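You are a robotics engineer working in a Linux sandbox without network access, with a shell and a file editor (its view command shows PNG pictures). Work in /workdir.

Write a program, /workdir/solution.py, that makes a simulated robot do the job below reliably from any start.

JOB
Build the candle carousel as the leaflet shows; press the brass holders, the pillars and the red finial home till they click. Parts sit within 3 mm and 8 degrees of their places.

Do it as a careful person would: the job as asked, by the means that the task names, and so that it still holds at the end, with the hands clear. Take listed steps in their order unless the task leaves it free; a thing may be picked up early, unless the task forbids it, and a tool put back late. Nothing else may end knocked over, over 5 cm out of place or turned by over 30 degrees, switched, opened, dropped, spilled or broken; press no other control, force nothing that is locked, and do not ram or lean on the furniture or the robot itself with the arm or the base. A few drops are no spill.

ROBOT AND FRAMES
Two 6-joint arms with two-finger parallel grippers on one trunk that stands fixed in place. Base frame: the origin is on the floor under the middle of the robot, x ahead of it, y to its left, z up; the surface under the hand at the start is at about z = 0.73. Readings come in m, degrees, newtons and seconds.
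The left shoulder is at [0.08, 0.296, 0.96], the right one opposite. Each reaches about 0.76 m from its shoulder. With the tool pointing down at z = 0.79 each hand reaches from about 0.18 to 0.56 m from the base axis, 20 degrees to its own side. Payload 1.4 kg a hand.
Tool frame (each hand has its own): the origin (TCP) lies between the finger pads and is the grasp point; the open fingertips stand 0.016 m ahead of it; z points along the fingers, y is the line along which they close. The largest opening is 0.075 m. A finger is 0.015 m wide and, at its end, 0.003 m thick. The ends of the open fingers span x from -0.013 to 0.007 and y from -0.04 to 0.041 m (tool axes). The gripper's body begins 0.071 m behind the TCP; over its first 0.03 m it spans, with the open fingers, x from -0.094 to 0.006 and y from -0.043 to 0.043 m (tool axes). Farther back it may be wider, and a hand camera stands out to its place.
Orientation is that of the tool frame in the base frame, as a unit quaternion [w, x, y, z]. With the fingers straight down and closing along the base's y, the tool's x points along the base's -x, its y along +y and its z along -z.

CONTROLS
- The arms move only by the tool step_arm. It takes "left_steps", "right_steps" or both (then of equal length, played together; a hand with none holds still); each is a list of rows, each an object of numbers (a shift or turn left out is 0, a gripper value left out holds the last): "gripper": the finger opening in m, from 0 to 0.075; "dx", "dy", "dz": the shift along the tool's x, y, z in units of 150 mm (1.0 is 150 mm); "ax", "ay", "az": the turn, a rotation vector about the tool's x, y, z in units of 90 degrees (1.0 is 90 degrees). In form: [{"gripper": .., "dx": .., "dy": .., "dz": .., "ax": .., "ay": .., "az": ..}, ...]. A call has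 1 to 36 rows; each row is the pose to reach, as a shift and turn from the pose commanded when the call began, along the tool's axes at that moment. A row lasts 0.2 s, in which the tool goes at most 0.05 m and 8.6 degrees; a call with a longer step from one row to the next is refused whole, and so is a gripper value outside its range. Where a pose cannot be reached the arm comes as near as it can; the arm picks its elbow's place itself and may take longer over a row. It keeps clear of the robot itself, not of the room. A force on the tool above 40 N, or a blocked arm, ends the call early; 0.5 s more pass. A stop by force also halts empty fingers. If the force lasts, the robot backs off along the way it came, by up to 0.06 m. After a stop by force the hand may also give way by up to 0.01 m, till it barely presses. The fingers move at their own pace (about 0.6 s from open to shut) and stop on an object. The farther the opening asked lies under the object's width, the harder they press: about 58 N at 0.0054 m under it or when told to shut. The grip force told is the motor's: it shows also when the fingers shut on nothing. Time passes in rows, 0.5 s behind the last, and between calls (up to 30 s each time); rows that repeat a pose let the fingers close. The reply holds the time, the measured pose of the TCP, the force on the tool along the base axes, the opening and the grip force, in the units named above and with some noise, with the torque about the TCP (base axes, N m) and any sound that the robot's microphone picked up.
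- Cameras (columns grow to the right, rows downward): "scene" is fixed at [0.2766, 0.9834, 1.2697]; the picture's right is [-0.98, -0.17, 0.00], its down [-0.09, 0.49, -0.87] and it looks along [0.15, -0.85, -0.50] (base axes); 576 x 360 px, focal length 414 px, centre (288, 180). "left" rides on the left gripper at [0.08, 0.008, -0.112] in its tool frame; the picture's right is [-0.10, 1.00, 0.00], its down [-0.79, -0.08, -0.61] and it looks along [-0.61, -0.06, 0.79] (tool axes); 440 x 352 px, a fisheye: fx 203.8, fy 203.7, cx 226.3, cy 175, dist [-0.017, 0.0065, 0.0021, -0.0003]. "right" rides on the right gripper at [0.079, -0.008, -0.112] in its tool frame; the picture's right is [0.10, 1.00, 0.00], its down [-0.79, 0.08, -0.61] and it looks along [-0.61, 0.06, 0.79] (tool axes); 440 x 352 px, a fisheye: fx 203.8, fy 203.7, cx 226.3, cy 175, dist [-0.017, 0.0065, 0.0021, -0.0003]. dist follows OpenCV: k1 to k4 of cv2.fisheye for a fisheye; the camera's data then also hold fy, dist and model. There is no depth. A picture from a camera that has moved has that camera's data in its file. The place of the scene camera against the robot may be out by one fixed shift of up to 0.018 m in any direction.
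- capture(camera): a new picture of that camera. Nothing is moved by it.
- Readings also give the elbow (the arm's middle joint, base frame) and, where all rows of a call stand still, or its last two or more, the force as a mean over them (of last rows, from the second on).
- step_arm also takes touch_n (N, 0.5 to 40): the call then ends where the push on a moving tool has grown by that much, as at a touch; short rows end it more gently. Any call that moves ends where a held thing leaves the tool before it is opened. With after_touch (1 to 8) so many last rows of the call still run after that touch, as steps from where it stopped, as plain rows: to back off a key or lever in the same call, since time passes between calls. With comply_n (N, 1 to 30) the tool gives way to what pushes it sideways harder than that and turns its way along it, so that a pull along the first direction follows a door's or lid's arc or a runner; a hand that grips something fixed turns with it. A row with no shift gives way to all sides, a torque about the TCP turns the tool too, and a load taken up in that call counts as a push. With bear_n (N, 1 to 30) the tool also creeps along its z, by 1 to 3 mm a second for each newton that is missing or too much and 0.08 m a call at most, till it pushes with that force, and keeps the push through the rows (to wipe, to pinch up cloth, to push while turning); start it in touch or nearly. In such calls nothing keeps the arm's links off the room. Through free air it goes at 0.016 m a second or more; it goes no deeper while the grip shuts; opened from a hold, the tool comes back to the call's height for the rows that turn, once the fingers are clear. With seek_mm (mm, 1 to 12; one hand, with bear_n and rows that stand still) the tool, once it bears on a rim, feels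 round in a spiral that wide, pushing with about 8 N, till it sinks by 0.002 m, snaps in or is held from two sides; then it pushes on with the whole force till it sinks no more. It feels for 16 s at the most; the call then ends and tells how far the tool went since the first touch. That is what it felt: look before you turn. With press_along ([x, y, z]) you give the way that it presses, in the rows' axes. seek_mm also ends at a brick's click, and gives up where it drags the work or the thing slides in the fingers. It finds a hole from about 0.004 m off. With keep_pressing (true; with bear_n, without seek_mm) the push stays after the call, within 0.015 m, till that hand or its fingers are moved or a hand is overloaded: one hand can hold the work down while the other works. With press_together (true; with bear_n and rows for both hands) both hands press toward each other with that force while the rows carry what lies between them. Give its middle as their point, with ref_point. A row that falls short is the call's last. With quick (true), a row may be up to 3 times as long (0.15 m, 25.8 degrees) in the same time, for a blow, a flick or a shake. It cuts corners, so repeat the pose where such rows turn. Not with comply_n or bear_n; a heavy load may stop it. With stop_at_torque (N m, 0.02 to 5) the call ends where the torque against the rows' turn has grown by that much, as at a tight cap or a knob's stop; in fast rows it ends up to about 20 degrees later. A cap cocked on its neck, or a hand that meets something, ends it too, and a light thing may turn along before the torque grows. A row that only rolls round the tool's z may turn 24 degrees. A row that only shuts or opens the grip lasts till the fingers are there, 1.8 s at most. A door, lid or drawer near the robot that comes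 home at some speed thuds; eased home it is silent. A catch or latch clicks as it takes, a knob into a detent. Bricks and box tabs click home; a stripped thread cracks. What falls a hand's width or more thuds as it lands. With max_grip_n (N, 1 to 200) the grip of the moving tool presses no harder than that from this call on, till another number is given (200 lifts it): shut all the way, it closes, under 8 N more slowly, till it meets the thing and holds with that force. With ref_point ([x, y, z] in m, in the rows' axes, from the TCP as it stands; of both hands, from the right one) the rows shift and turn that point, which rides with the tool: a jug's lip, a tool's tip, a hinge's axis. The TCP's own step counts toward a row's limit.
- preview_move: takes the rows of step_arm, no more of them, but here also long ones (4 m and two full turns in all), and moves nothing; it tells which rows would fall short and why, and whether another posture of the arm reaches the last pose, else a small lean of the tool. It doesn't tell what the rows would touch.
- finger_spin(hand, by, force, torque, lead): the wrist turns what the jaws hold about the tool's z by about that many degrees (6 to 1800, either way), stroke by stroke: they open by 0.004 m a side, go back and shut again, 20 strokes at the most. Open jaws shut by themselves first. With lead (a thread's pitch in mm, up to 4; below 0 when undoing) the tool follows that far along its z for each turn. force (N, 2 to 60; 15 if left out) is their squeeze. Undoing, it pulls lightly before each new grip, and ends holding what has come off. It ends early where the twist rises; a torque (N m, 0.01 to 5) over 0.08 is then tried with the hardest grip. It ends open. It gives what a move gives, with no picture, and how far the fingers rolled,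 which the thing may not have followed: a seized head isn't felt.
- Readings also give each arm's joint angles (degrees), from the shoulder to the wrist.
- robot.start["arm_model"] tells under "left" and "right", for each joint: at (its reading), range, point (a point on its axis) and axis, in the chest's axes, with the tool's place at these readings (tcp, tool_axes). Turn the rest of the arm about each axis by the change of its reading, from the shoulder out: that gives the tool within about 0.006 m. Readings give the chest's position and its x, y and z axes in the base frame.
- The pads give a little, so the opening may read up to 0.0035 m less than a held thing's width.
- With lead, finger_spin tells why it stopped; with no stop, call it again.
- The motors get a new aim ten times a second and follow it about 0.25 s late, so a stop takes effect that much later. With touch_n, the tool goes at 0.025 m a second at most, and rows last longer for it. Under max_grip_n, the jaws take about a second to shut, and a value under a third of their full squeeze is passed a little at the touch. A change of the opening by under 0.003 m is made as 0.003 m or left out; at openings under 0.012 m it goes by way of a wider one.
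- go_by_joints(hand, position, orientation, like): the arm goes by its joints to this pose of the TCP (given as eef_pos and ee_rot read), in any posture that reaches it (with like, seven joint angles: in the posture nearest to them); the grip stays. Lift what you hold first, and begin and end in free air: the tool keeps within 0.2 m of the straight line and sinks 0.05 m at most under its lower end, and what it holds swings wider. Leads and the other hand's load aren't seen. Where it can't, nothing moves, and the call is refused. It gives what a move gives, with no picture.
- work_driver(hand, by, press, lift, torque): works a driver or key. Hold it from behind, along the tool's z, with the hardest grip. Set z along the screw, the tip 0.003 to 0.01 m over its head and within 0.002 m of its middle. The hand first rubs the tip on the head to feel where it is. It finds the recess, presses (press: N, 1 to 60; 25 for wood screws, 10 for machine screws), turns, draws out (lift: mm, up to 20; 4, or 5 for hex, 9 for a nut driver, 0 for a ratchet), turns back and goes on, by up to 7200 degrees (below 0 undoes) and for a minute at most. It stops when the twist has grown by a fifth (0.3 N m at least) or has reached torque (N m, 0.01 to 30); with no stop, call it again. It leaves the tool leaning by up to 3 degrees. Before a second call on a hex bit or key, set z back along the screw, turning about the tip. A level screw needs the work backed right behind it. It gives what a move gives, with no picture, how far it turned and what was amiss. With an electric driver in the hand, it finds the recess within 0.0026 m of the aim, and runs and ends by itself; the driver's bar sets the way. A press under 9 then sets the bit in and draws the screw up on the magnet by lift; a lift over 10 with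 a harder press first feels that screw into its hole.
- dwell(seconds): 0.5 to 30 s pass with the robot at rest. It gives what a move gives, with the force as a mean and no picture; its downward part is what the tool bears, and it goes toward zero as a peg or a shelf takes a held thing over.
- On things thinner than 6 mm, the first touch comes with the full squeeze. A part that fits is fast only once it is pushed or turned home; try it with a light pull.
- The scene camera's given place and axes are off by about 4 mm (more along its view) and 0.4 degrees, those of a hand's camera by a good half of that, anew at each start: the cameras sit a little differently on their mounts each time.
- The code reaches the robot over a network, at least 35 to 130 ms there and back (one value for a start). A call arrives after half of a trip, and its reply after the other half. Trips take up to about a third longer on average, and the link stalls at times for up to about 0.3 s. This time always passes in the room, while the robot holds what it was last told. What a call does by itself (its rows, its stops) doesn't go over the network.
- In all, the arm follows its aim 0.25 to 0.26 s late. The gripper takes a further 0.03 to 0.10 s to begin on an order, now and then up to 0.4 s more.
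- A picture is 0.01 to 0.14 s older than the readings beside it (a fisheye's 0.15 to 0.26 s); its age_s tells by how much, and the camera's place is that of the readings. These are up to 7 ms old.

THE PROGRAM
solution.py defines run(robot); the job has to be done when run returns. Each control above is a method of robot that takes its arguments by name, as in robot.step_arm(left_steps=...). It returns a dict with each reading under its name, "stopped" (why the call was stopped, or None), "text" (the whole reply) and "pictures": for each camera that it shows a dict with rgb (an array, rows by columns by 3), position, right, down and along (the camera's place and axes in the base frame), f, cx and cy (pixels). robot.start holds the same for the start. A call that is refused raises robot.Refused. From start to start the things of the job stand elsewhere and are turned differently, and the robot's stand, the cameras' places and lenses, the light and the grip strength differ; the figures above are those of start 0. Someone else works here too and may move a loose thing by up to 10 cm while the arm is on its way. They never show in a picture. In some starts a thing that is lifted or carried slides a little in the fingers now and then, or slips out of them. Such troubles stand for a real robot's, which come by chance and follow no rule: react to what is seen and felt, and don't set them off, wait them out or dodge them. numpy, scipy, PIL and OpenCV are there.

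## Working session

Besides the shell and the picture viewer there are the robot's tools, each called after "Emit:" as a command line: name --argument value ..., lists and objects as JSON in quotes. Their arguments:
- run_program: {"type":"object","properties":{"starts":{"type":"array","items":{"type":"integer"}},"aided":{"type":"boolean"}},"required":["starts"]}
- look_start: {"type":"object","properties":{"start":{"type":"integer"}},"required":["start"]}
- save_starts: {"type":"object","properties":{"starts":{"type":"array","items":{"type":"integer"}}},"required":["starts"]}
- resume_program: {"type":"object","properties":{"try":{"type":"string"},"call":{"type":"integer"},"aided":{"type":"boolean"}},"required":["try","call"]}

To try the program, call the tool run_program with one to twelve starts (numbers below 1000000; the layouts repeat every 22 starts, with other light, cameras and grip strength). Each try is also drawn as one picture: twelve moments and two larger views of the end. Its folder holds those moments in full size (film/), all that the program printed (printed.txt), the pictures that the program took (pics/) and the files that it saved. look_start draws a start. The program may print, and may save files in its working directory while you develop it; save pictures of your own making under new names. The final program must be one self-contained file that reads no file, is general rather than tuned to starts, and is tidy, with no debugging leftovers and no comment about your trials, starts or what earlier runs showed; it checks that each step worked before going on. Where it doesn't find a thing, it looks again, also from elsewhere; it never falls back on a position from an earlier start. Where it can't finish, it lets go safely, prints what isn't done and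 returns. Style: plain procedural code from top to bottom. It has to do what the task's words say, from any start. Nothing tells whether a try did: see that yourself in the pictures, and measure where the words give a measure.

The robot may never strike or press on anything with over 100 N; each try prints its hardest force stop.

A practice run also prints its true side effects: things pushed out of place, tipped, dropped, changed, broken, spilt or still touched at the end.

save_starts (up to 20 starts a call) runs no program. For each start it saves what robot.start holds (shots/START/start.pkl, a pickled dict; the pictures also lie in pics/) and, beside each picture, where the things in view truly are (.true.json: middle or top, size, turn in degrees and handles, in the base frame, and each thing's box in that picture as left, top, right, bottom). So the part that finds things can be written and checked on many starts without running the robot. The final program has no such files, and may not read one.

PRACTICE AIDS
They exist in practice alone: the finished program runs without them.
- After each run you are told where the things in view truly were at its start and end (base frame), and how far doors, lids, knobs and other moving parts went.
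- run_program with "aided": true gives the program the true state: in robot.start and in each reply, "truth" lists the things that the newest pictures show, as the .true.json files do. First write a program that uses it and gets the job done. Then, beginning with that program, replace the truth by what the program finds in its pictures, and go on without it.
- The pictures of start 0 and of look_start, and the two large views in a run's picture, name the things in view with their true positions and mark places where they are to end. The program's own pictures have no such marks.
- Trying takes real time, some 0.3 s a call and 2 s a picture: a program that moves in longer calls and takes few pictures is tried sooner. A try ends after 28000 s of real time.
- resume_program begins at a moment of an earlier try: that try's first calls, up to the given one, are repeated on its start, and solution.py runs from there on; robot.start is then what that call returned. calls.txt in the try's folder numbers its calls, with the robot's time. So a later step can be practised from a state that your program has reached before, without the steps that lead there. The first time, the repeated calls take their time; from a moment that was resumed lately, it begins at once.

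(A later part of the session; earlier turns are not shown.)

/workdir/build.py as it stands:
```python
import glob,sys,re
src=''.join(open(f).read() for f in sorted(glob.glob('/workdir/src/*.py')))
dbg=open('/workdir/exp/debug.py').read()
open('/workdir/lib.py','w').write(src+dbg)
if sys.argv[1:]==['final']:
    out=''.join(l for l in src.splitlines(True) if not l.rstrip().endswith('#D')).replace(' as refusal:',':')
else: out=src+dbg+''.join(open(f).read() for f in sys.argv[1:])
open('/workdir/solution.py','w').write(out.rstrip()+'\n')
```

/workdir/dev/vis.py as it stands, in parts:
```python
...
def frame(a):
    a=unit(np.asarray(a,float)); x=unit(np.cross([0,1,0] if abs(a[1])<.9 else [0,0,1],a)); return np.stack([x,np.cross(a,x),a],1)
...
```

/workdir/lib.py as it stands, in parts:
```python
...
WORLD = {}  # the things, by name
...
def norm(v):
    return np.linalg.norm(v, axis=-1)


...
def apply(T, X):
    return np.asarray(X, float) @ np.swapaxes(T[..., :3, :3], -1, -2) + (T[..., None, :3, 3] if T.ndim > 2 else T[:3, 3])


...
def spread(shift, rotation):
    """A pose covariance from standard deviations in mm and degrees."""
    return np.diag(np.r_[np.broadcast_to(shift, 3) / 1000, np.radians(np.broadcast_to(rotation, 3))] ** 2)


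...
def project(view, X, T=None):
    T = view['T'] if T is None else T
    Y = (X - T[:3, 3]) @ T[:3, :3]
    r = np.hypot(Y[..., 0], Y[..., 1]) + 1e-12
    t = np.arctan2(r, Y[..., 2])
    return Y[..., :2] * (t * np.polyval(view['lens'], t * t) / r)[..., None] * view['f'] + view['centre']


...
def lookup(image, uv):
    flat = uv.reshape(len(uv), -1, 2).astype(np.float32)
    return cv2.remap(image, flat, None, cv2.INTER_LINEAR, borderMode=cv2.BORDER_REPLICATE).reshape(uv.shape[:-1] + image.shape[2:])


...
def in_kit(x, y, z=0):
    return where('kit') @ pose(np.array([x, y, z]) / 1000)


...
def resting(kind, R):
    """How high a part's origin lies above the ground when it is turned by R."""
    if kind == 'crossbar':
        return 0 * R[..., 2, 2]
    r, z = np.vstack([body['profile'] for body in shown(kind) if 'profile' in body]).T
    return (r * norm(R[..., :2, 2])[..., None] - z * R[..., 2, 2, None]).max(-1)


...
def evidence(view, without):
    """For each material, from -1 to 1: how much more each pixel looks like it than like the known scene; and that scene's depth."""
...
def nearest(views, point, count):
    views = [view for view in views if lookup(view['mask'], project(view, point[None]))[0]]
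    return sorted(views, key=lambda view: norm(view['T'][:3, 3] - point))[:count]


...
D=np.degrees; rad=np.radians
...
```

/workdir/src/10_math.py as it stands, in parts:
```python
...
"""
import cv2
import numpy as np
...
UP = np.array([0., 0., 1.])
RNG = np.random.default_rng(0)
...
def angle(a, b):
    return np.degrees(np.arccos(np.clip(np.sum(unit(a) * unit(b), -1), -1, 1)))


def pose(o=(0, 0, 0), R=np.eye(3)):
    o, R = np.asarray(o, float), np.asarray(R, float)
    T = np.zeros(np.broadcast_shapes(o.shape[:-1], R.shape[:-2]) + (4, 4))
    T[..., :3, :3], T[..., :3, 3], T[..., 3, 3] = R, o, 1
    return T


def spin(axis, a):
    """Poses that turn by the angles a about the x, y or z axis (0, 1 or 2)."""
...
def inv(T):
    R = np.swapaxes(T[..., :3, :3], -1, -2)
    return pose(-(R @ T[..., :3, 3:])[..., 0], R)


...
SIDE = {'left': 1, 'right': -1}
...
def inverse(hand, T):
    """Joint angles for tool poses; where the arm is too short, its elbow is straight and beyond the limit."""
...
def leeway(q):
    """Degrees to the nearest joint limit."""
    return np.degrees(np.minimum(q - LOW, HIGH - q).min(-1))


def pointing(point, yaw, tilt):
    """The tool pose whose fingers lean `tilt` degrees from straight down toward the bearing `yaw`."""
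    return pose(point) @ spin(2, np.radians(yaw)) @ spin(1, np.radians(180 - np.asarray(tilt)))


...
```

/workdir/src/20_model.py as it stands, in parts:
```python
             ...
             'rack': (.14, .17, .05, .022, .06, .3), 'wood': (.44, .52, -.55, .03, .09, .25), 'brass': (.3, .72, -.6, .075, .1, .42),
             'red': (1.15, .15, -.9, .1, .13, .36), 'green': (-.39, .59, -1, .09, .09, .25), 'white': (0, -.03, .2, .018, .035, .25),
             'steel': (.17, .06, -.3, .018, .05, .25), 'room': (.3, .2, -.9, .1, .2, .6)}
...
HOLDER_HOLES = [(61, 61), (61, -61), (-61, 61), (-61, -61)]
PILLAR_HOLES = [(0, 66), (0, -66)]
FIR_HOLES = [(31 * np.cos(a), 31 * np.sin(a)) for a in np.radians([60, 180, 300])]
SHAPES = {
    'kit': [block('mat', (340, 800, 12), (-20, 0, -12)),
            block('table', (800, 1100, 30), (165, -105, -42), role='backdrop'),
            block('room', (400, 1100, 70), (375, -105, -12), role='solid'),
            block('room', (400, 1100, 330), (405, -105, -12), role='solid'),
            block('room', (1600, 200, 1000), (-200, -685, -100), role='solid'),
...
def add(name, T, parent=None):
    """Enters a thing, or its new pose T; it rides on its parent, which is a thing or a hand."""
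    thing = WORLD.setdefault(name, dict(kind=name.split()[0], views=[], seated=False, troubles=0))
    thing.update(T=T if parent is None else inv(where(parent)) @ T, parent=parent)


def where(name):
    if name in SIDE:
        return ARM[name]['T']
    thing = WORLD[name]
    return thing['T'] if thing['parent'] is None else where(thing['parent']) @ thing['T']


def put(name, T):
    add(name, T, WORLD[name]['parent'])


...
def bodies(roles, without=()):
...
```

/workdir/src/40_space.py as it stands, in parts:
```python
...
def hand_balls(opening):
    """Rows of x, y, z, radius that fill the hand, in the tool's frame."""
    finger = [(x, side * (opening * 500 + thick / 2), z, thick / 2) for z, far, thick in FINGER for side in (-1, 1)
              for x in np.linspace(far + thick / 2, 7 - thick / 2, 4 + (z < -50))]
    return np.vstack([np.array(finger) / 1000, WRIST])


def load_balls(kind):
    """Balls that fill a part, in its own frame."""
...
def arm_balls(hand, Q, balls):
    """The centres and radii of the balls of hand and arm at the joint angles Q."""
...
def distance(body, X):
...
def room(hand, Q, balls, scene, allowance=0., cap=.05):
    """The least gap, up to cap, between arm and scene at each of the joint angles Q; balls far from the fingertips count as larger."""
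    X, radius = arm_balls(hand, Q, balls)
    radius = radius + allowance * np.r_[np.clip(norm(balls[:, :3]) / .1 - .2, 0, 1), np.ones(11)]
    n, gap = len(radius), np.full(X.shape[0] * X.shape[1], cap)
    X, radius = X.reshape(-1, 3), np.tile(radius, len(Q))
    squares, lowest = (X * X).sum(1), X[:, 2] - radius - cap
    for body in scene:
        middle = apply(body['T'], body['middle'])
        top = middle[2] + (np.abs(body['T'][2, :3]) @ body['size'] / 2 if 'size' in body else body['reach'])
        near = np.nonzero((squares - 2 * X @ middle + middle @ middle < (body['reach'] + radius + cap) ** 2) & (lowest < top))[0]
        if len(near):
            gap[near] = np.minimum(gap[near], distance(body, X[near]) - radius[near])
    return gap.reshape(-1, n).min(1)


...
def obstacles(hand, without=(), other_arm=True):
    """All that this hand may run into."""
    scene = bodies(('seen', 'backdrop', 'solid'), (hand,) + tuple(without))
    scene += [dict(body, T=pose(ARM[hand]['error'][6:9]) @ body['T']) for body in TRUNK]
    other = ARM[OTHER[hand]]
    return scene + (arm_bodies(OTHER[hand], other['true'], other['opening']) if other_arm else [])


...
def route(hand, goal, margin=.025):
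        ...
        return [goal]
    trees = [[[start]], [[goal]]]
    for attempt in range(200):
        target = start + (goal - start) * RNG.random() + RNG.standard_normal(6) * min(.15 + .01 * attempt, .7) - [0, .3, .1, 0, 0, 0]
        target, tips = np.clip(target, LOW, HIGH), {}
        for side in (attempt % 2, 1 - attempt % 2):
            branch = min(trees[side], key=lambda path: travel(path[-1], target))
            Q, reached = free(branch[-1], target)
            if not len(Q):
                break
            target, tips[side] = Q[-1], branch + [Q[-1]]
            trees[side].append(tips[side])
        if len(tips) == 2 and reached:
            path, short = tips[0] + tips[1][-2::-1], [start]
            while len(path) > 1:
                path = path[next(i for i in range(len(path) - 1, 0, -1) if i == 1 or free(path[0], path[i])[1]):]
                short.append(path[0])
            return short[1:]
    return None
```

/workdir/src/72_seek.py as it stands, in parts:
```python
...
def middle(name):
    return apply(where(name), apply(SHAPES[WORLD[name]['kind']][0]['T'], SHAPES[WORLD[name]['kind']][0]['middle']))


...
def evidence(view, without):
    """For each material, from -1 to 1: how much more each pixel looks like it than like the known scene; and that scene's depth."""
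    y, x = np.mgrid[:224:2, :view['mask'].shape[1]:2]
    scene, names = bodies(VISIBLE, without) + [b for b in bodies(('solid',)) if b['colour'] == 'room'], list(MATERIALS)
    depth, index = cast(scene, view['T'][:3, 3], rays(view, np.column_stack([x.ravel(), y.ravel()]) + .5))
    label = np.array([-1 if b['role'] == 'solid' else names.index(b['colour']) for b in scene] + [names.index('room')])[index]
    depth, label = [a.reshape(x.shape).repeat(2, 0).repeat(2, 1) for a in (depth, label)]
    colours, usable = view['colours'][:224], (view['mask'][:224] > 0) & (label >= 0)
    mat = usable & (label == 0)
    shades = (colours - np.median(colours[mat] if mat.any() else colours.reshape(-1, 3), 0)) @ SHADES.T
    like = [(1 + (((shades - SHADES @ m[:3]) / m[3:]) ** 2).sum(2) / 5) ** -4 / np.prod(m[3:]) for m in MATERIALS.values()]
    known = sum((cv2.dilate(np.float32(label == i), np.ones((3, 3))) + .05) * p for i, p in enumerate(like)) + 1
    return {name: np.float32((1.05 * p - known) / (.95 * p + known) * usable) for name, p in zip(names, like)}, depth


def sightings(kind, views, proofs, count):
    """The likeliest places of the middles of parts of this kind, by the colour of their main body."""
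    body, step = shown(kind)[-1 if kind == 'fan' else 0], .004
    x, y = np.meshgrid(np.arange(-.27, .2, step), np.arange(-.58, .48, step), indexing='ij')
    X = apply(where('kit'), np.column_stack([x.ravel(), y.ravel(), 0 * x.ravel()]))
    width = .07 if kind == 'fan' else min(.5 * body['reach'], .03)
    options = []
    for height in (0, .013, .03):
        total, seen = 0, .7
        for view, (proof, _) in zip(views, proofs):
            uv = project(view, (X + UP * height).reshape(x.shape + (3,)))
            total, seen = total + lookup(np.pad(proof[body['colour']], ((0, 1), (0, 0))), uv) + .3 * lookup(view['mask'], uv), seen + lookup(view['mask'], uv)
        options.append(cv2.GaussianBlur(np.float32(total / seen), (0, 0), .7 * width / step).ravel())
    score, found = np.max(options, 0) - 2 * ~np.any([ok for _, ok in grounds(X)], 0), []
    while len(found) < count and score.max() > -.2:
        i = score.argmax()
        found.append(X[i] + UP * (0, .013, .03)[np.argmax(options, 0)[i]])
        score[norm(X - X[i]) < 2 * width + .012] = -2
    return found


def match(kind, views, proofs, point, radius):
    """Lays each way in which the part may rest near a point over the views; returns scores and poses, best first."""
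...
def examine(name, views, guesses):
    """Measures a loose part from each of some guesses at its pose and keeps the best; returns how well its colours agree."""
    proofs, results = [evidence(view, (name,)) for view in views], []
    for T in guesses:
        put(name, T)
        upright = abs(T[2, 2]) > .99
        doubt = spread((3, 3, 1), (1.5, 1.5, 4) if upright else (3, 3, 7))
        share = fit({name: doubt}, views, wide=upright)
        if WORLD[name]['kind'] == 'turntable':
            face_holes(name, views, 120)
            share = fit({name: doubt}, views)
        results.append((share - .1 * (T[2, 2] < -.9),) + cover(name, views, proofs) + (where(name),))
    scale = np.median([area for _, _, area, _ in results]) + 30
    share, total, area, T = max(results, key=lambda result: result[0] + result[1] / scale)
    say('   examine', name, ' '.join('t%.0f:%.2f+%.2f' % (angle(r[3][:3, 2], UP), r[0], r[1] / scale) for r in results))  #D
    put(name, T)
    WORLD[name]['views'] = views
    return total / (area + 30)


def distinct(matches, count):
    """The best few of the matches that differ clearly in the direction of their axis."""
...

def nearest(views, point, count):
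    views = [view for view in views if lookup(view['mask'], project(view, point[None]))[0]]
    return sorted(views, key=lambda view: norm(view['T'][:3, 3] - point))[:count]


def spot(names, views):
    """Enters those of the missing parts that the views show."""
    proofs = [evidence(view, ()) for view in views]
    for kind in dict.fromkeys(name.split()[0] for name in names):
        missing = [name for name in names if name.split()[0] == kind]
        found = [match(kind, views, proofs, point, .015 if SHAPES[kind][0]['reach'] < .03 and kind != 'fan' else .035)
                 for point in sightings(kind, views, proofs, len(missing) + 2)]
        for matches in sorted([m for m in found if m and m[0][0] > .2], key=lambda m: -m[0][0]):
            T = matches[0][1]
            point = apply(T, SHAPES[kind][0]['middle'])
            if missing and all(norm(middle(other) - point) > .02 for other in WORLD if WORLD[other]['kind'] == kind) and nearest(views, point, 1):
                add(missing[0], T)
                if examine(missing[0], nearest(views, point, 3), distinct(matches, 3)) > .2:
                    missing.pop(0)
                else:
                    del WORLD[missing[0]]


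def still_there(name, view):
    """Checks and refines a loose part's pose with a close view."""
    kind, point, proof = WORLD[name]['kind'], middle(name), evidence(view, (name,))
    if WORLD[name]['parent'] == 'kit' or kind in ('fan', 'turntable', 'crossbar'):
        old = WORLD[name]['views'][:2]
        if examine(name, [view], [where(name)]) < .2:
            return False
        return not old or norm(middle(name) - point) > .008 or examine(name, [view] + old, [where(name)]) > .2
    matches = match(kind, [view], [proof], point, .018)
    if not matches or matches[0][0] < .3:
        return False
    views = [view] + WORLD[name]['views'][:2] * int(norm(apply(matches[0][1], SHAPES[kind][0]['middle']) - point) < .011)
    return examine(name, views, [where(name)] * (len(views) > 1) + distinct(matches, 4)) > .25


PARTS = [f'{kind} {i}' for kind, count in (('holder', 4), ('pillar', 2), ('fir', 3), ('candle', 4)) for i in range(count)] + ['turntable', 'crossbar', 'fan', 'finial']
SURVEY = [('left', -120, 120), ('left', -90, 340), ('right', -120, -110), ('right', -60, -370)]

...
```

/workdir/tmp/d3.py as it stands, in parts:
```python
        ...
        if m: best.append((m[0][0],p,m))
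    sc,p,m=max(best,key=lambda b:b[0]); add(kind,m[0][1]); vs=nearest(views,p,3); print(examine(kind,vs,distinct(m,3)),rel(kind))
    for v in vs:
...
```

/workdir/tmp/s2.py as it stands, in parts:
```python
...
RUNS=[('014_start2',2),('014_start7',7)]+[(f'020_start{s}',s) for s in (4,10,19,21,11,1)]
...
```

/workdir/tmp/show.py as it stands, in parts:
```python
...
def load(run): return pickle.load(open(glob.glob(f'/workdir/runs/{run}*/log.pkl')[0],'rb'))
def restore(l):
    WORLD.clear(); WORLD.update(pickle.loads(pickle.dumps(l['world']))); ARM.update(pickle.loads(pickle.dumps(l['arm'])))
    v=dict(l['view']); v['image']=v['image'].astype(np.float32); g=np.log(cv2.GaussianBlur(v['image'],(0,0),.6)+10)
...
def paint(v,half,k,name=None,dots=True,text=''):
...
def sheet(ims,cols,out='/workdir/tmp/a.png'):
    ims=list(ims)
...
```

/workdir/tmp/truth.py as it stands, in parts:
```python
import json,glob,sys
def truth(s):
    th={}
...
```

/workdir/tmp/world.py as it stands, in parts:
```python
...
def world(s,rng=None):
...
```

View /workdir/tmp/a.png

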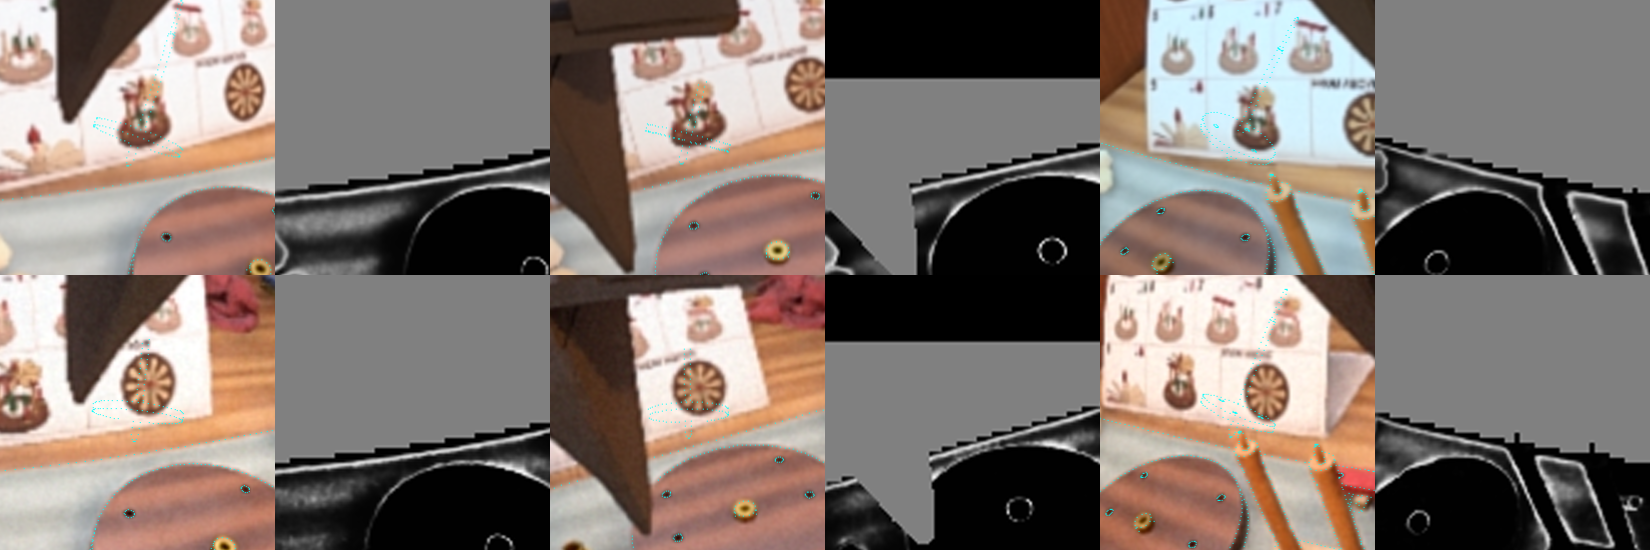

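```bash
cd /workdir && cat > tmp/d4.py <<'E'
import sys,time; sys.path.insert(0,'/workdir/tmp')
from show import *
from s2 import RUNS
ims=[]
for a in sys.argv[1:]:
    i,col,x,y,z=a.split(':'); run,s=RUNS[int(i)]
    L=pickle.load(open(f'/workdir/runs/{run}/log.pkl','rb'))
    views=[dict(restore(l),hand=l['tag']) for l in L]; p=in_kit(int(x),int(y),int(z))[:3,3]
    for v in (nearest(views,p,3)*3)[:3]:
        ims.append(paint(v,50,2,p,False)); e=evidence(v,())[0][col]
        w=dict(v,image=np.pad(np.dstack([e*127+128]*3),((0,128),(0,0),(0,0)))); ims.append(paint(w,50,2,p,False))
sheet(ims,6)
E
python tmp/d4.py 5:white:63:-448:50 7:white:50:-452:50 3:green:-8:-258:11 1:rack:48:350:15
```

```text
(no output)
```

View /workdir/tmp/a.png

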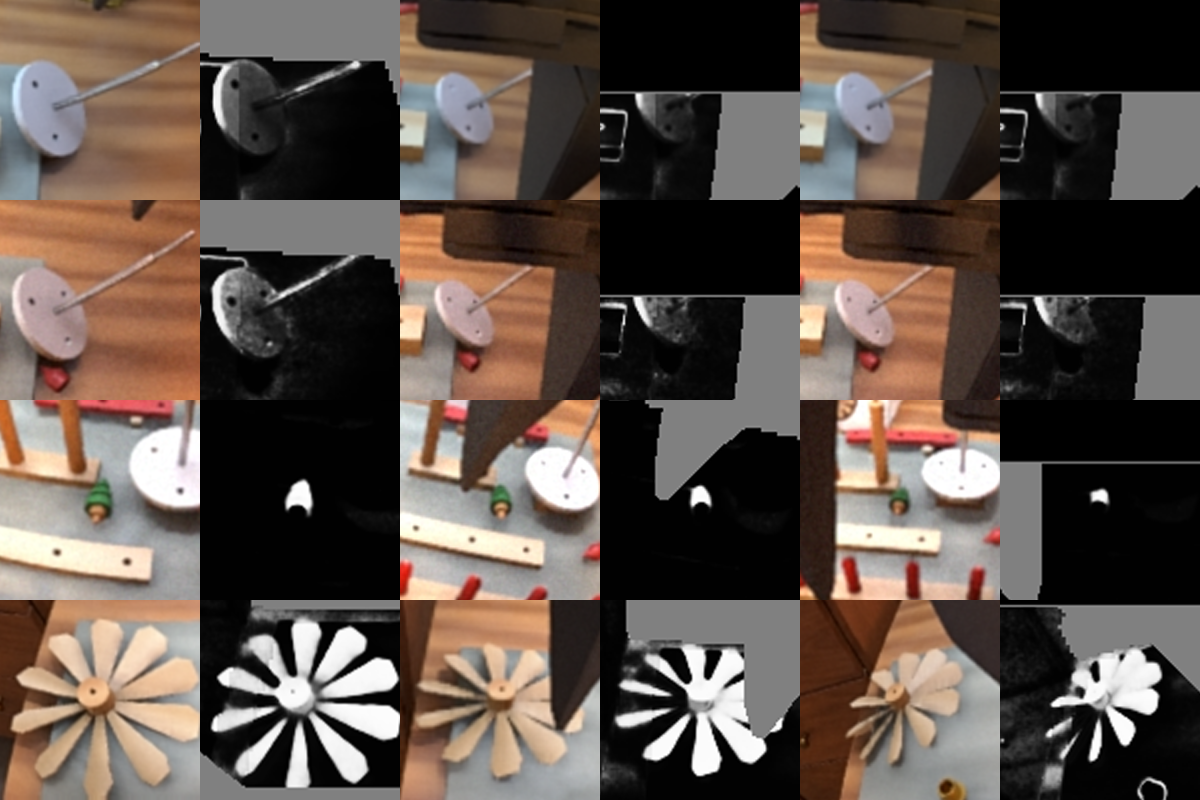

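```bash
cd /workdir && python - <<'E'
p='src/20_model.py'; s=open(p).read()
s=s.replace("'white': (0, -.03, .2, .018, .035, .25)","'white': (.06, -.01, .1, .022, .04, .3)")
open(p,'w').write(s)
p='src/72_seek.py'; s=open(p).read()
s=s.replace("""            total, seen = total + lookup(np.pad(proof[body['colour']], ((0, 1), (0, 0))), uv) + .3 * lookup(view['mask'], uv), seen + lookup(view['mask'], uv)
""","""            total += lookup(np.pad(np.maximum(proof[body['colour']], 0), ((0, 1), (0, 0))), uv)
            seen += lookup(view['mask'], uv)
""").replace("score.max() > -.2:","score.max() > .03:")
s=s.replace("""    width = .07 if kind == 'fan' else min(.5 * body['reach'], .03)""","""    width = .06 if kind == 'fan' else .5 * norm(body['size'][::2]) if kind == 'crossbar' else .7 * body['profile'][:, 0].max()""")
s=s.replace("score[norm(X - X[i]) < 2 * width + .012] = -2","score[norm(X - X[i]) < width + .018] = -2")
open(p,'w').write(s)
E
python build.py;  (python tmp/d2.py 0 1 2 3 & python tmp/d2.py 4 5 6 7; wait) | sed 's/hol t[^|]*|//g'
```

```text
19 8s     fir t1/0 e1 | fir t1/0 e1 | fir t1/0 e0 | tur t1/0 e2 | fan t0/0 e1 | fin t90
21 9s     fir t1/0 e1 | fir t1/0 e1 | fir t1/0 e1 | tur t42/42 e1 h-104/-75 | fan t0/0 e1 | finial MISSING
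11 8s     fir t0/0 e0 | fir t0/0 e1 | fir t0/0 e0 | turntable MISSING | fan t0/0 e1 | fin t116
1 9s     fir t1/0 e1 | fir t1/0 e1 | fir t102/101 e0 h0/-76 | tur t43/42 e11 h-90/-173 | fan t0/0 e1 | fin t113
2 9s     fir t1/0 e0 | fir t1/0 e0 | fir t1/0 e1 | tur t1/0 e1 | fan t0/0 e1 | fin t91
7 9s     fir t1/0 e1 | fir t0/0 e1 | fir t1/0 e0 | tur t29/29 e1 h-56/-156 | fan t0/0 e1 | fin t91
4 9s     fir t100/101 e1 h90/177 | fir t0/0 e0 | fir t0/0 e1 | tur t29/29 e1 h-88/79 | fan t0/0 e1 | fin t90
10 8s     fir t1/0 e1 | fir t1/0 e0 | fir 2 MISSING | tur t1/0 e5 | fan t0/0 e1 | fin t115
```

```bash
cd /workdir && python tmp/d3.py 6:turntable 3:fir 5:finial 7:turntable
```

```text
11 turntable [ 106. -432.    0.] ['0.08 t108', '0.07 t42', '0.07 t29']
11 turntable [  58. -412.   30.] ['0.04 t108', '0.02 t108', '0.01 t108']
11 turntable [ 102. -380.   30.] ['0.04 t108', '0.02 t108', '0.01 t42']
   examine turntable t109:0.12+0.05 t43:0.10+0.02 t26:0.18+0.00
0.0017852690523405233 [  82. -433.  -12.] t26 h74
10 fir [-182.   24.   30.] ['0.47 t0', '0.01 t90', '0.00 t90']
10 fir [  -2. -256.   13.] ['0.15 t101', '0.11 t101', '0.10 t90']
10 fir [-186. -360.   30.] ['0.37 t0', '0.04 t90', '0.04 t90']
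   examine fir t1:0.76+0.61
0.6080585636504708 [-179.   21.   -0.] t1 h163
21 finial [-150. -432.    0.] ['0.05 t114', '0.05 t114', '0.05 t90']
21 finial [-174. -420.   30.] ['-0.01 t90', '-0.02 t114', '-0.02 t0']
21 finial [-154. -404.   13.] ['0.00 t114', '-0.01 t114', '-0.01 t114']
   examine finial t115:0.50+0.44 t89:0.69+0.46 t0:0.65+0.46
0.417049437530281 [-149. -436.   -2.] t89 h143
1 turntable [  66. -404.   30.] ['0.29 t42', '0.26 t42', '0.21 t42']
1 turntable [ 118. -404.    0.] ['0.11 t42', '0.10 t29', '0.10 t29']
1 turntable [  90. -452.   13.] ['0.23 t29', '0.22 t29', '0.22 t42']
   examine turntable t43:0.46+0.37 t109:0.09+0.13
0.34224985769983957 [  44. -389.   11.] t43 h-90
```

View /workdir/tmp/a.png

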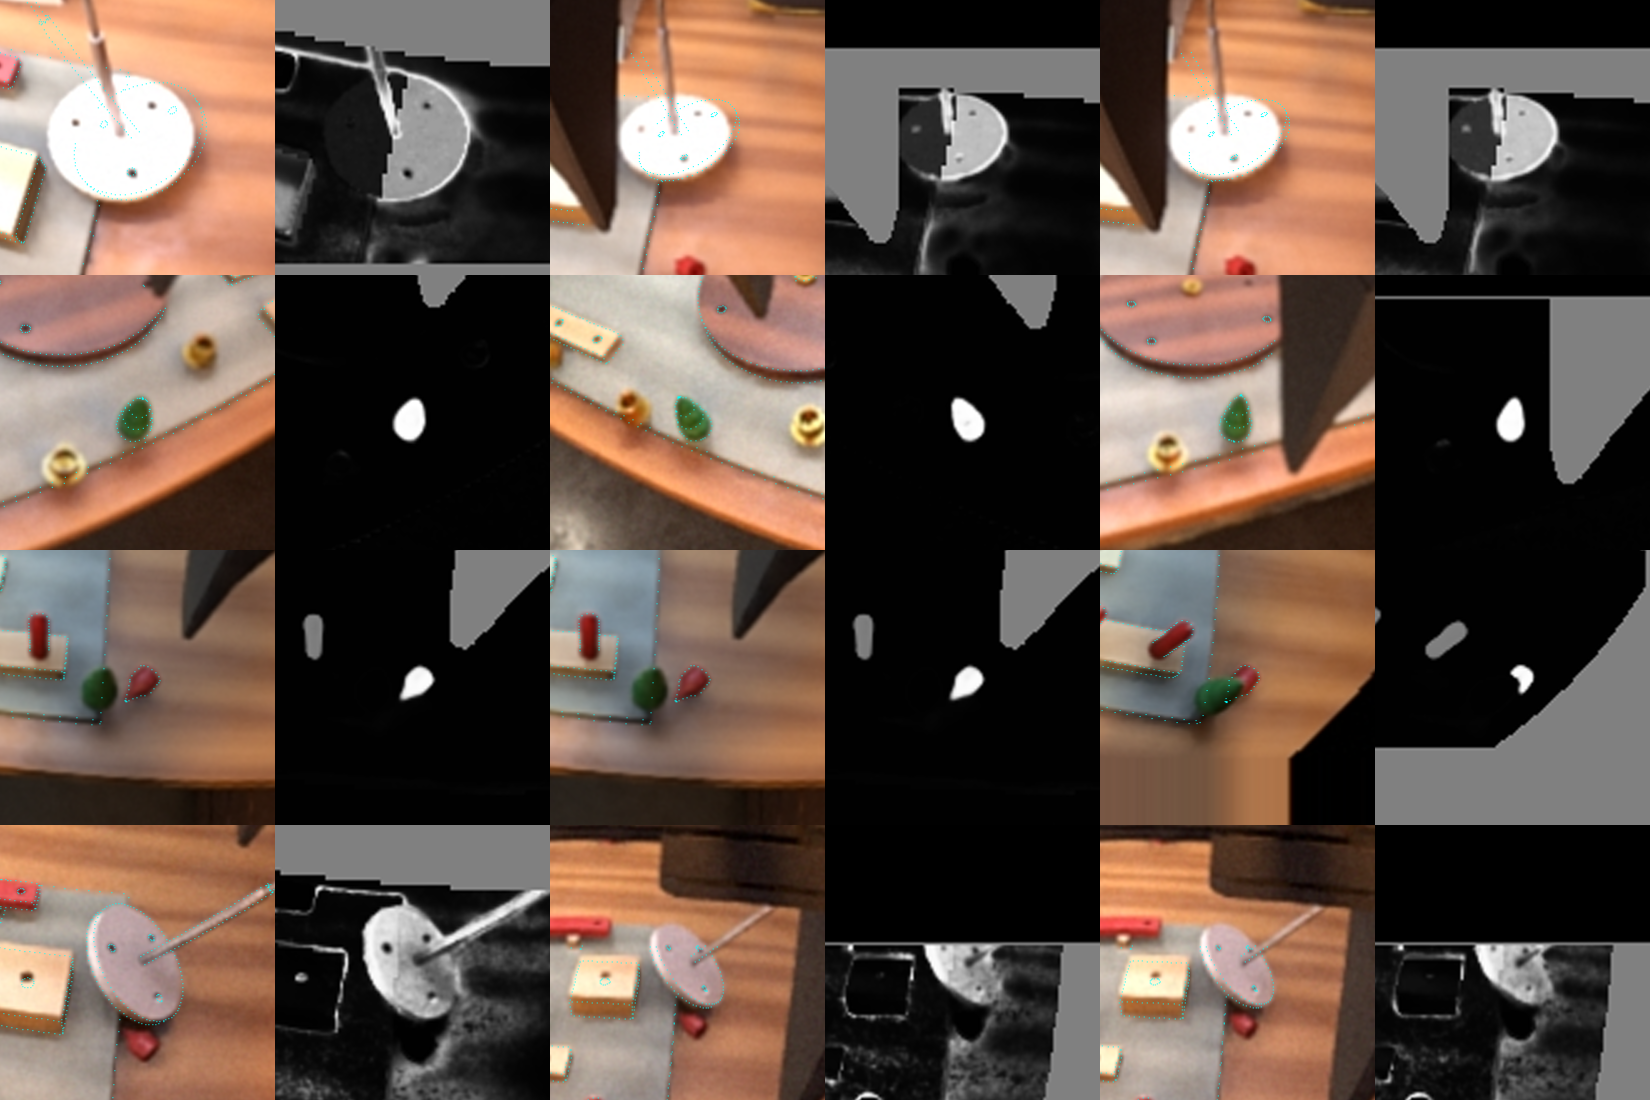

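```bash
cd /workdir && python - <<'E'
p='src/72_seek.py'; s=open(p).read()
s=s.replace("""    known = sum((cv2""","""    for name in ('white', 'rack'):
        like[names.index(name)] += 2000 * (view['image'][:224].min(2) > 235)
    known = sum((cv2""")
a=s.index("def nearest"); b=s.index("PARTS = ")
s=s[:a]+'''def nearest(views, point, count):
    """The indices of the nearest views that show a point."""
    showing = [i for i, view in enumerate(views) if lookup(view['mask'], project(view, point[None]))[0]]
    return sorted(showing, key=lambda i: norm(views[i]['T'][:3, 3] - point))[:count]


def leash(kind):
    """How far from a sighting a part's middle may lie."""
    return .035 if kind in ('fan', 'turntable', 'crossbar', 'pillar', 'base') else .018


def spot(names, views):
    """Enters those of the missing parts that the views show."""
    for kind in dict.fromkeys(name.split()[0] for name in names):
        missing, proofs, found = [name for name in names if name.split()[0] == kind], [evidence(view, ()) for view in views], []
        for point in sightings(kind, views, proofs, len(missing) + 3):
            near = nearest(views, point, 3)
            found.append((match(kind, [views[i] for i in near], [proofs[i] for i in near], point, leash(kind)), [views[i] for i in near]))
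        for matches, near in sorted([item for item in found if item[0] and item[0][0][0] > .1], key=lambda item: -item[0][0][0]):
            point = apply(matches[0][1], SHAPES[kind][0]['middle'])
            if missing and all(norm(middle(other) - point) > .02 for other in WORLD if WORLD[other]['kind'] == kind):
                add(missing[0], matches[0][1])
                if examine(missing[0], near, distinct(matches, 3)):
                    missing.pop(0)
                else:
                    del WORLD[missing[0]]


def still_there(name, view):
    """Checks and refines a part's pose with a close view."""
    kind, point = WORLD[name]['kind'], middle(name)
    if WORLD[name]['parent']:
        return examine(name, [view], [where(name)])
    matches = match(kind, [view], [evidence(view, (name,))], point, .018)
    if not matches or matches[0][0] < .2:
        return False
    views = [view] + WORLD[name]['views'][:2] * int(norm(apply(matches[0][1], SHAPES[kind][0]['middle']) - point) < .014)
    return examine(name, views, [where(name)] * (len(views) > 1) + distinct(matches, 4))


'''+s[b:]
s=s.replace("""PARTS = [f'{kind} {i}' for kind, count in (('holder', 4), ('pillar', 2), ('fir', 3), ('candle', 4)) for i in range(count)] + ['turntable', 'crossbar', 'fan', 'finial']""",
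"""PARTS = ['fan', 'turntable', 'crossbar'] + [f'{kind} {i}' for kind, n in (('pillar', 2), ('fir', 3), ('holder', 4), ('candle', 4)) for i in range(n)] + ['finial']""")
s=s.replace("keeps the best; returns how well its colours agree.","keeps the best; tells whether edges and colours agree with that.")
s=s.replace("    return total / (area + 30)\n","    return min(share, total / (area + 30)) > .15 and share + total / (area + 30) > .6\n")
s=s.replace("doubt = spread((3, 3, 1), (1.5","doubt = spread((3, 3, 4 if WORLD[name]['kind'] == 'turntable' and len(views) > 1 else 1), (1.5")
open(p,'w').write(s)
E
sed -i 's/vs=nearest(views,p,3)/vs=[views[i] for i in nearest(views,p,3)]/' tmp/d3.py; sed -i 's/(nearest(views,p,3)\*3)/([views[i] for i in nearest(views,p,3)]*3)/' tmp/d4.py
python build.py;  (python tmp/d2.py 0 1 2 3 & python tmp/d2.py 4 5 6 7; wait) | sed 's/ h[-0-9/]* / /g'
```

```text
19 10s fan t0/0 e1 | tur t1/0 e2 | fir t1/0 e1 | fir t1/0 e1 | fir t1/0 e0 | hol t43 | hol t103/104 e1 | hol t104/42 e2 | hol t105/107 e1 | fin t90
21 11s fan t0/0 e1 | tur t42/42 e1 | fir t0/0 e1 | fir t1/0 e1 | fir t1/0 e1 | hol t103/104 e2 | hol t42/42 e2 | hol t43/42 e1 | hol t43 | fin t90
11 11s fan t0/0 e1 | tur t1/0 e2 | fir t1/0 e0 | fir t0/0 e0 | fir t0/0 e1 | hol t0/0 e1 | hol t0/0 e1 | hol t41 | hol t42/42 e2 | fin t115
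1 9s fan t0/0 e1 | tur t43/42 e5 | fir t1/0 e1 | fir t1/0 e1 | fir t102/101 e0 | hol t0/0 e2 | hol t0/0 e1 | hol t42 | hol t41/0 e1 | fin t113
2 11s fan t0/0 e1 | tur t0/0 e0 | fir t1/0 e0 | fir t1/0 e0 | fir t1/0 e1 | hol t42/0 e1 | hol t42 | hol t0/0 e3 | hol t103/105 e2 | fin t91
7 10s fan t0/0 e1 | tur t29/29 e1 | fir t1/0 e1 | fir t0/0 e1 | fir t1/0 e0 | hol t43/0 e2 | hol t0/0 e3 | hol t104/106 e0 | hol t105 | fin t91
4 10s fan t0/0 e1 | tur t29/29 e1 | fir t100/101 e1 | fir t0/0 e0 | fir t0/0 e1 | hol t0/0 e1 | hol t106/107 e3 | hol t41 | hol t1/42 e2 | fin t90
10 10s fan t0/0 e1 | tur t1/0 e3 | fir t1/0 e1 | fir t1/0 e0 | fir t102/101 e1 | hol t42 | hol t0/0 e4 | hol t105/42 e6 | hol t43/42 e1 | fin t0
```

```bash
cd /workdir && cat > src/80_plan.py <<'E'
# ---------------------------------------------------------------- choosing how to hold a part

PAD = np.array([-.002, 0, .008])
# in mm: the width between the pads, the opening to come and go with, the places along the part to hold it by, and how deep it sits in its seat
GRIPS = {'holder': (21.4, 36, (21, 24), 9), 'pillar': (17.6, 32, (62, 82, 117), 11), 'turntable': (7, 32, (95, 130), 23),
         'fir': (26, 39, (20, 24), 7), 'candle': (14, 28, (38, 48), 16), 'crossbar': (25, 36, (-26, -18, 0, 18, 26), 58),
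         'fan': (30, 44, (27, 30), 40), 'finial': (19.6, 33, (9, 12, 15), 9)}
# the rests on which a part may be laid down for a new grip
LAYS = {'holder': (42, 105), 'fir': (90,), 'finial': (0, 90), 'candle': (90,), 'pillar': (90,), 'turntable': (29,), 'fan': (0,), 'crossbar': (0,)}
REGRIP = 1.6


def likes(kind):
    """The turns about its axis that leave a part alike."""
    return spin(2, np.radians(range(0, 360, {'turntable': 120, 'crossbar': 180}.get(kind, 10))))


@functools.cache
def holds(kind):
    """The ways to hold a part, as tool poses in its frame."""
    width, _, places, _ = GRIPS[kind]
    if kind == 'crossbar':
        return np.array([pose((0, y / 1000, .005)) @ spin(1, np.radians(across)) @ pointing(np.zeros(3), 90, along) @ pose(-PAD - UP * .002)
                         for y in places for along in range(-32, 49, 8) for across in range(-36, 37, 6)])
    yaws, shallow = (range(0, 120, 12), (0,)) if kind == 'turntable' else ((0,), (0, .003))
    G = np.array([pointing(UP * s / 1000, yaw, tilt) @ pose(-PAD - UP * less) for s in places for tilt in range(-119, 120, 7) for yaw in yaws for less in shallow])
    balls = hand_balls(width / 1000)
    X = apply(G, balls[:, :3]).reshape(-1, 3)
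    gap = np.min([distance(body, X) for body in SHAPES[kind] if 'profile' in body], 0).reshape(len(G), -1) - balls[:, 3]
    return G[(gap > np.where(balls[:, 2] < -.07, .004, -.0007)).all(1)]


def awkward(kind, G):
    """How ill the holds G suit the seating of a part."""
    lean = np.degrees(np.arctan2(G[:, 2, 0], -G[:, 2, 2]))
    off_axis = norm(apply(G, PAD[None])[:, 0, :2]) * (kind != 'crossbar')
    return (lean / np.where(lean > 0, 50, 32)) ** 2 + (G[:, 2, 1] / .45) ** 2 + (norm(G[:, :3, 3]) / .16) ** 2 + off_axis * 60


def backed(T, distance):
    return T @ pose((0, 0, -distance))


def strain(hand, name, T, rise):
    """How tight it is for the open hand to reach the tool poses T along its fingers, and to rise from them; infinite where it cannot."""
    shape, T = T.shape[:-2], T.reshape(-1, 4, 4)
    cost, live = np.full(len(T), np.inf), np.nonzero(T[:, 2, 2] < -.2)[0]
    live = live[leeway(inverse(hand, T[live])) > 2]
    T = T[live]
    Q = inverse(hand, np.array([T, backed(T, .02), backed(T, .05), pose(UP * rise / 2) @ T, pose(UP * rise) @ T]))
    slack, gap = leeway(Q).min(0), np.full(len(live), .015)
    scene, balls = obstacles(hand, [name], False), hand_balls(GRIPS[WORLD[name]['kind']][1] / 1000)
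    for q in Q:
        good = (slack > 2) & (gap > .0005)
        gap[good] = np.minimum(gap[good], room(hand, q[good], balls, scene, .007, .015))
    good = (slack > 2) & (gap > .0005)
    cost[live[good]] = (.003 / (gap[good] + .001)) ** 2 + (4 / slack[good]) ** 2
    return cost.reshape(shape)


def seating(hand, name, G, seats):
    """For each hold: the cost of the best way to seat the part, and the part's pose then."""
    kind = WORLD[name]['kind']
    goals = (np.array(seats)[:, None] @ likes(kind)).reshape(-1, 4, 4)
    cost = strain(hand, name, goals @ G[:, None], GRIPS[kind][3] / 1000 + .014)
    return cost.min(1) + awkward(kind, G), goals[cost.argmin(1)]


def free_rests(name):
    """Poses in which the part could lie on the mat, clear of all else."""
    kind, n = WORLD[name]['kind'], 3000
    R = spin(2, RNG.uniform(0, 2 * np.pi, n)) @ spin(1, np.radians(RNG.choice(LAYS[kind], n)))
    T = where('kit') @ pose(np.column_stack([RNG.uniform(-.16, .05, n), RNG.uniform(-.36, .36, n), resting(kind, R[:, :3, :3])])) @ R
    balls = load_balls(kind)
    X = apply(T, balls[:, :3]).reshape(-1, 3)
    gap = np.min([distance(b, X) for b in bodies(('seen', 'solid'), [name]) if b['colour'] != 'mat'], 0).reshape(n, -1) - balls[:, 3]
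    on_mat = (np.abs(apply(inv(where('kit')), X)[:, :2] + [.02, 0]) < [.16, .39]).all(1).reshape(n, -1)
    return T[((gap > .018) & on_mat).all(1)][:max(30000 // len(holds(kind)), 40)]


def laying(hand, name, G, rests):
    """The cost of the hand at each rest with each hold, and the part's pose then."""
    goals = rests[:, None] @ spin(2, np.radians([0, 180] if WORLD[name]['kind'] != 'turntable' else [0, 120, 240]))
    cost = strain(hand, name, goals @ G[:, None, None], .03)
    return cost.min(2), goals[np.arange(len(rests)), cost.argmin(2)]


def detours(name, seats):
    """Rests for the part, each with the cost of seating it from there."""
    rests, G = free_rests(name), holds(WORLD[name]['kind'])
    direct, at_rest = [np.concatenate([costs(hand, name, G, goals)[0] for hand in SIDE]) for costs, goals in ((seating, seats), (laying, rests))]
    onward = direct
    for _ in range(2):
        values = (at_rest + onward[:, None]).min(0) + REGRIP
        onward = np.minimum(direct, (at_rest + values).min(1))
    return rests[np.isfinite(values)], values[np.isfinite(values)]


def choose(hand, name, G, seats, detour):
    """For each hold: the cost of the rest of the work, the pose to bring the part to, and whether that is its seat."""
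    cost, goals = seating(hand, name, G, seats)
    if detour is None or not len(detour[0]):
        return cost, goals, np.full(len(G), True)
    lay, poses = laying(hand, name, G, detour[0])
    best, ways = (lay + detour[1]).argmin(1), np.arange(len(G))
    via = lay[ways, best] + detour[1][best]
    return np.minimum(cost, via), np.where((cost <= via)[:, None, None], goals, poses[ways, best]), cost <= via


def plan(name, seats, detour=None):
    """The best way to take a loose part: its cost, the hand and the tool's pose."""
    kind, options = WORLD[name]['kind'], [(np.inf, None, None)]
    for hand in SIDE:
        T = where(name) @ likes(kind) @ holds(kind)[:, None]
        take = strain(hand, name, T, .04)
        for tried in WORLD[name].get('tried', ()):
            take += 1.5 * np.exp(-(angle(T[..., :3, 1] * np.sign(T[..., :3, 1] @ tried[:3, 1])[..., None], tried[:3, 1]) + angle(T[..., :3, 2], tried[:3, 2])) / 25)
        ways = np.nonzero(np.isfinite(take.min(1)))[0]
        if len(ways):
            cost = take[ways].min(1) + choose(hand, name, holds(kind)[ways], seats, detour)[0]
            way = ways[cost.argmin()]
            options.append((cost.min(), hand, T[way, take[way].argmin()]))
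    return min(options, key=lambda option: option[0])


E
sed -i 's/^import cv2/import functools\n\nimport cv2/' src/10_math.py
python - <<'E'
p='/workdir/src/40_space.py'; s=open(p).read()
s=s.replace("    X, radius = arm_balls(hand, Q, balls)\n    radius = radius + allowance","    if not len(Q):\n        return np.zeros(0)\n    X, radius = arm_balls(hand, Q, balls)\n    radius = radius + allowance")
open(p,'w').write(s)
E
cat > tmp/p2.py <<'E'
import time
from world import *
def at(p,*x): return where(p)@pose(np.array(x)/1000)
def lean(G): return D(np.arctan2(G[2,0],-G[2,2]))
def step(kind,seats,parent):
    names=[n for n in WORLD if WORLD[n]['kind']==kind and not WORLD[n]['seated']]
    opts=sorted([plan(n,seats)+(n,) for n in names],key=lambda o:o[0]); c,h,T,n=opts[0]; det=None; out=''
    if c>3:
        res=[]
        for o in opts[:2]:
            d=detours(o[3],seats); res.append(plan(o[3],seats,d)+(o[3],d))
        c,h,T,n,det=min(res,key=lambda o:o[0])
    for _ in range(4):
        if not np.isfinite(c): out+='FAIL'; add(n,seats[0],parent); break
        G=inv(where(n))@T
        if kind not in('crossbar','turntable'):
            put(n,where(n)@spin(2,np.arctan2(G[1,1],G[0,1])-np.pi/2)); G=inv(where(n))@T
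        c2,goal,final=choose(h,n,G[None],seats,det); out+='%s%.0f'%(h[0],lean(G))+('x%.0f'%D(np.arcsin(G[2,1])) if kind=='crossbar' else '')
        if final[0]: out+='(%.1f)'%c; add(n,goal[0],parent); break
        add(n,goal[0]); out+='>t%.0f>'%angle(goal[0][:3,2],UP); c,h,T=plan(n,seats,det)
    WORLD[n]['seated']=True; return out
for s in map(int,sys.argv[1:]):
    world(s,np.random.default_rng(s)); t0=time.time(); o=[]
    for n in list(WORLD):
        T=where(n); t=angle(T[:3,2],UP); k=inv(where('kit'))@T
        if n.startswith('holder') and t>100: 
            c=apply(T,[0,0,.0145]); R=(spin(2,np.pi if abs(apply(inv(where('kit')),c)[1])<.41 else np.pi/2)@spin(1,rad(t)))[:3,:3]; add(n,pose(c-R[:,2]*.0145,R))
        if n=='turntable' and t>20:
            c=apply(T,[0,0,.093]); R=(spin(2,-np.pi/2)@spin(1,rad(t)))[:3,:3]; add(n,pose(c-R[:,2]*.093,R))
    if 'holder 3' not in WORLD: add('holder 3',in_kit(-90,170,0))
    add('finial',in_kit(-100,-365,9.8)@spin(2,s)@spin(1,np.pi/2))
    o.append('H '+' '.join(step('holder',[at('base',x,y,11)],'base') for x,y in HOLDER_HOLES))
    o.append('P '+' '.join(step('pillar',[at('base',x,y,9)],'base') for x,y in PILLAR_HOLES))
    o.append('T '+step('turntable',[at('base',0,0,7)@spin(2,rad(a)) for a in(-15,0,15,30)],'base'))
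    f=[]
    for i in range(3):
        add('turntable',at('base',0,0,7)@spin(2,rad(180-(60+120*i)+10)),'base'); f.append(step('fir',[at('turntable',*FIR_HOLES[i],27)],'turntable'))
    o.append('F '+' '.join(f))
    o.append('C '+' '.join(step('candle',[at('base',x,y,23)],'base') for x,y in HOLDER_HOLES))
    o.append('X '+step('crossbar',[at('base',0,0,135)],'base')); o.append('W '+step('fan',[at('base',0,0,153)],'base')); o.append('N '+step('finial',[at('base',0,0,184)],'base'))
    print(s,where('kit')[:2,3]*1000,'%.0fs'%(time.time()-t0),' | '.join(o),flush=True)
E
python build.py; export OMP_NUM_THREADS=1; (python tmp/p2.py 19 0 3 & python tmp/p2.py 7 18 4; wait)
```

```text
7 [425.  70.] 25s H l-0(0.2) l7(0.3) l-0(0.2) l91>t105>l-84>t42>r-0(0.3) | P l21(0.7) r7(0.4) | T r35(1.5) | F r7(0.6) r7(0.6) r7(0.6) | C l-7(0.3) l-14(0.4) r21(0.5) r-0(0.2) | X r-24x-6(0.9) | W l-14(0.4) | N r-70(5.6)
19 [575.  20.] 32s H l-35(1.6) l-49(3.8) l84>t42>l-21(0.8) l84>t42>l-21(1.0) | P r-42(2.0) r-28(1.1) | T r-35(2.0) | F r35(1.1) r35(1.1) r35(1.3) | C l-49(2.8) r-56(3.4) r-35(1.4) r14(0.4) | X FAIL | W l-42(1.9) | N r-91>t90>r-77>t0>l-42(2.3)
18 [525. 120.] 20s H l14(0.5) l-28(1.1) l-0(0.2) FAIL | P l-35(1.5) r-28(1.1) | T r-42(2.3) | F l14(0.7) l14(0.7) l-42(2.1) | C l21(0.6) r-49(2.7) l28(0.7) r28(0.6) | X r-40x-18(3.5) | W l-21(0.7) | N r-70>t0>l-21(0.9)
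0 [475. 170.] 15s H l-0(0.2) l7(0.3) l-0(0.2) l21(0.6) | P l14(0.6) l-28(1.1) | T r-42(2.5) | F l14(0.8) l14(1.0) l-42(2.1) | C l-7(0.3) l-14(0.4) l7(0.3) r21(0.4) | X r-48x-6(2.9) | W l-14(0.4) | N r-70(5.8)
3 [575. 120.] 20s H l-28(1.1) l-35(1.7) l-0(0.2) l-91>t42>l-14(0.6) | P l-42(2.0) r-42(2.0) | T r-49(2.9) | F l14(0.8) l35(0.9) l14(1.6) | C l-49(2.7) r-56(4.5) l-35(1.4) r-28(1.1) | X FAIL | W l35(1.3) | N r91>t90>r-77>t0>l35(1.5)
4 [425. 170.] 30s H l-0(0.2) l-0(0.2) l-14(0.9) l-91>t42>r-0(0.4) | P l7(0.4) l14(0.5) | T r-35(1.8) | F l14(0.7) l14(0.9) l98>t90>l42(1.5) | C l-0(0.2) l-0(0.2) l-0(0.2) r7(0.3) | X l-24x12(1.4) | W l14(0.4) | N r98>t90>r-49>t0>l-14(0.6)
```

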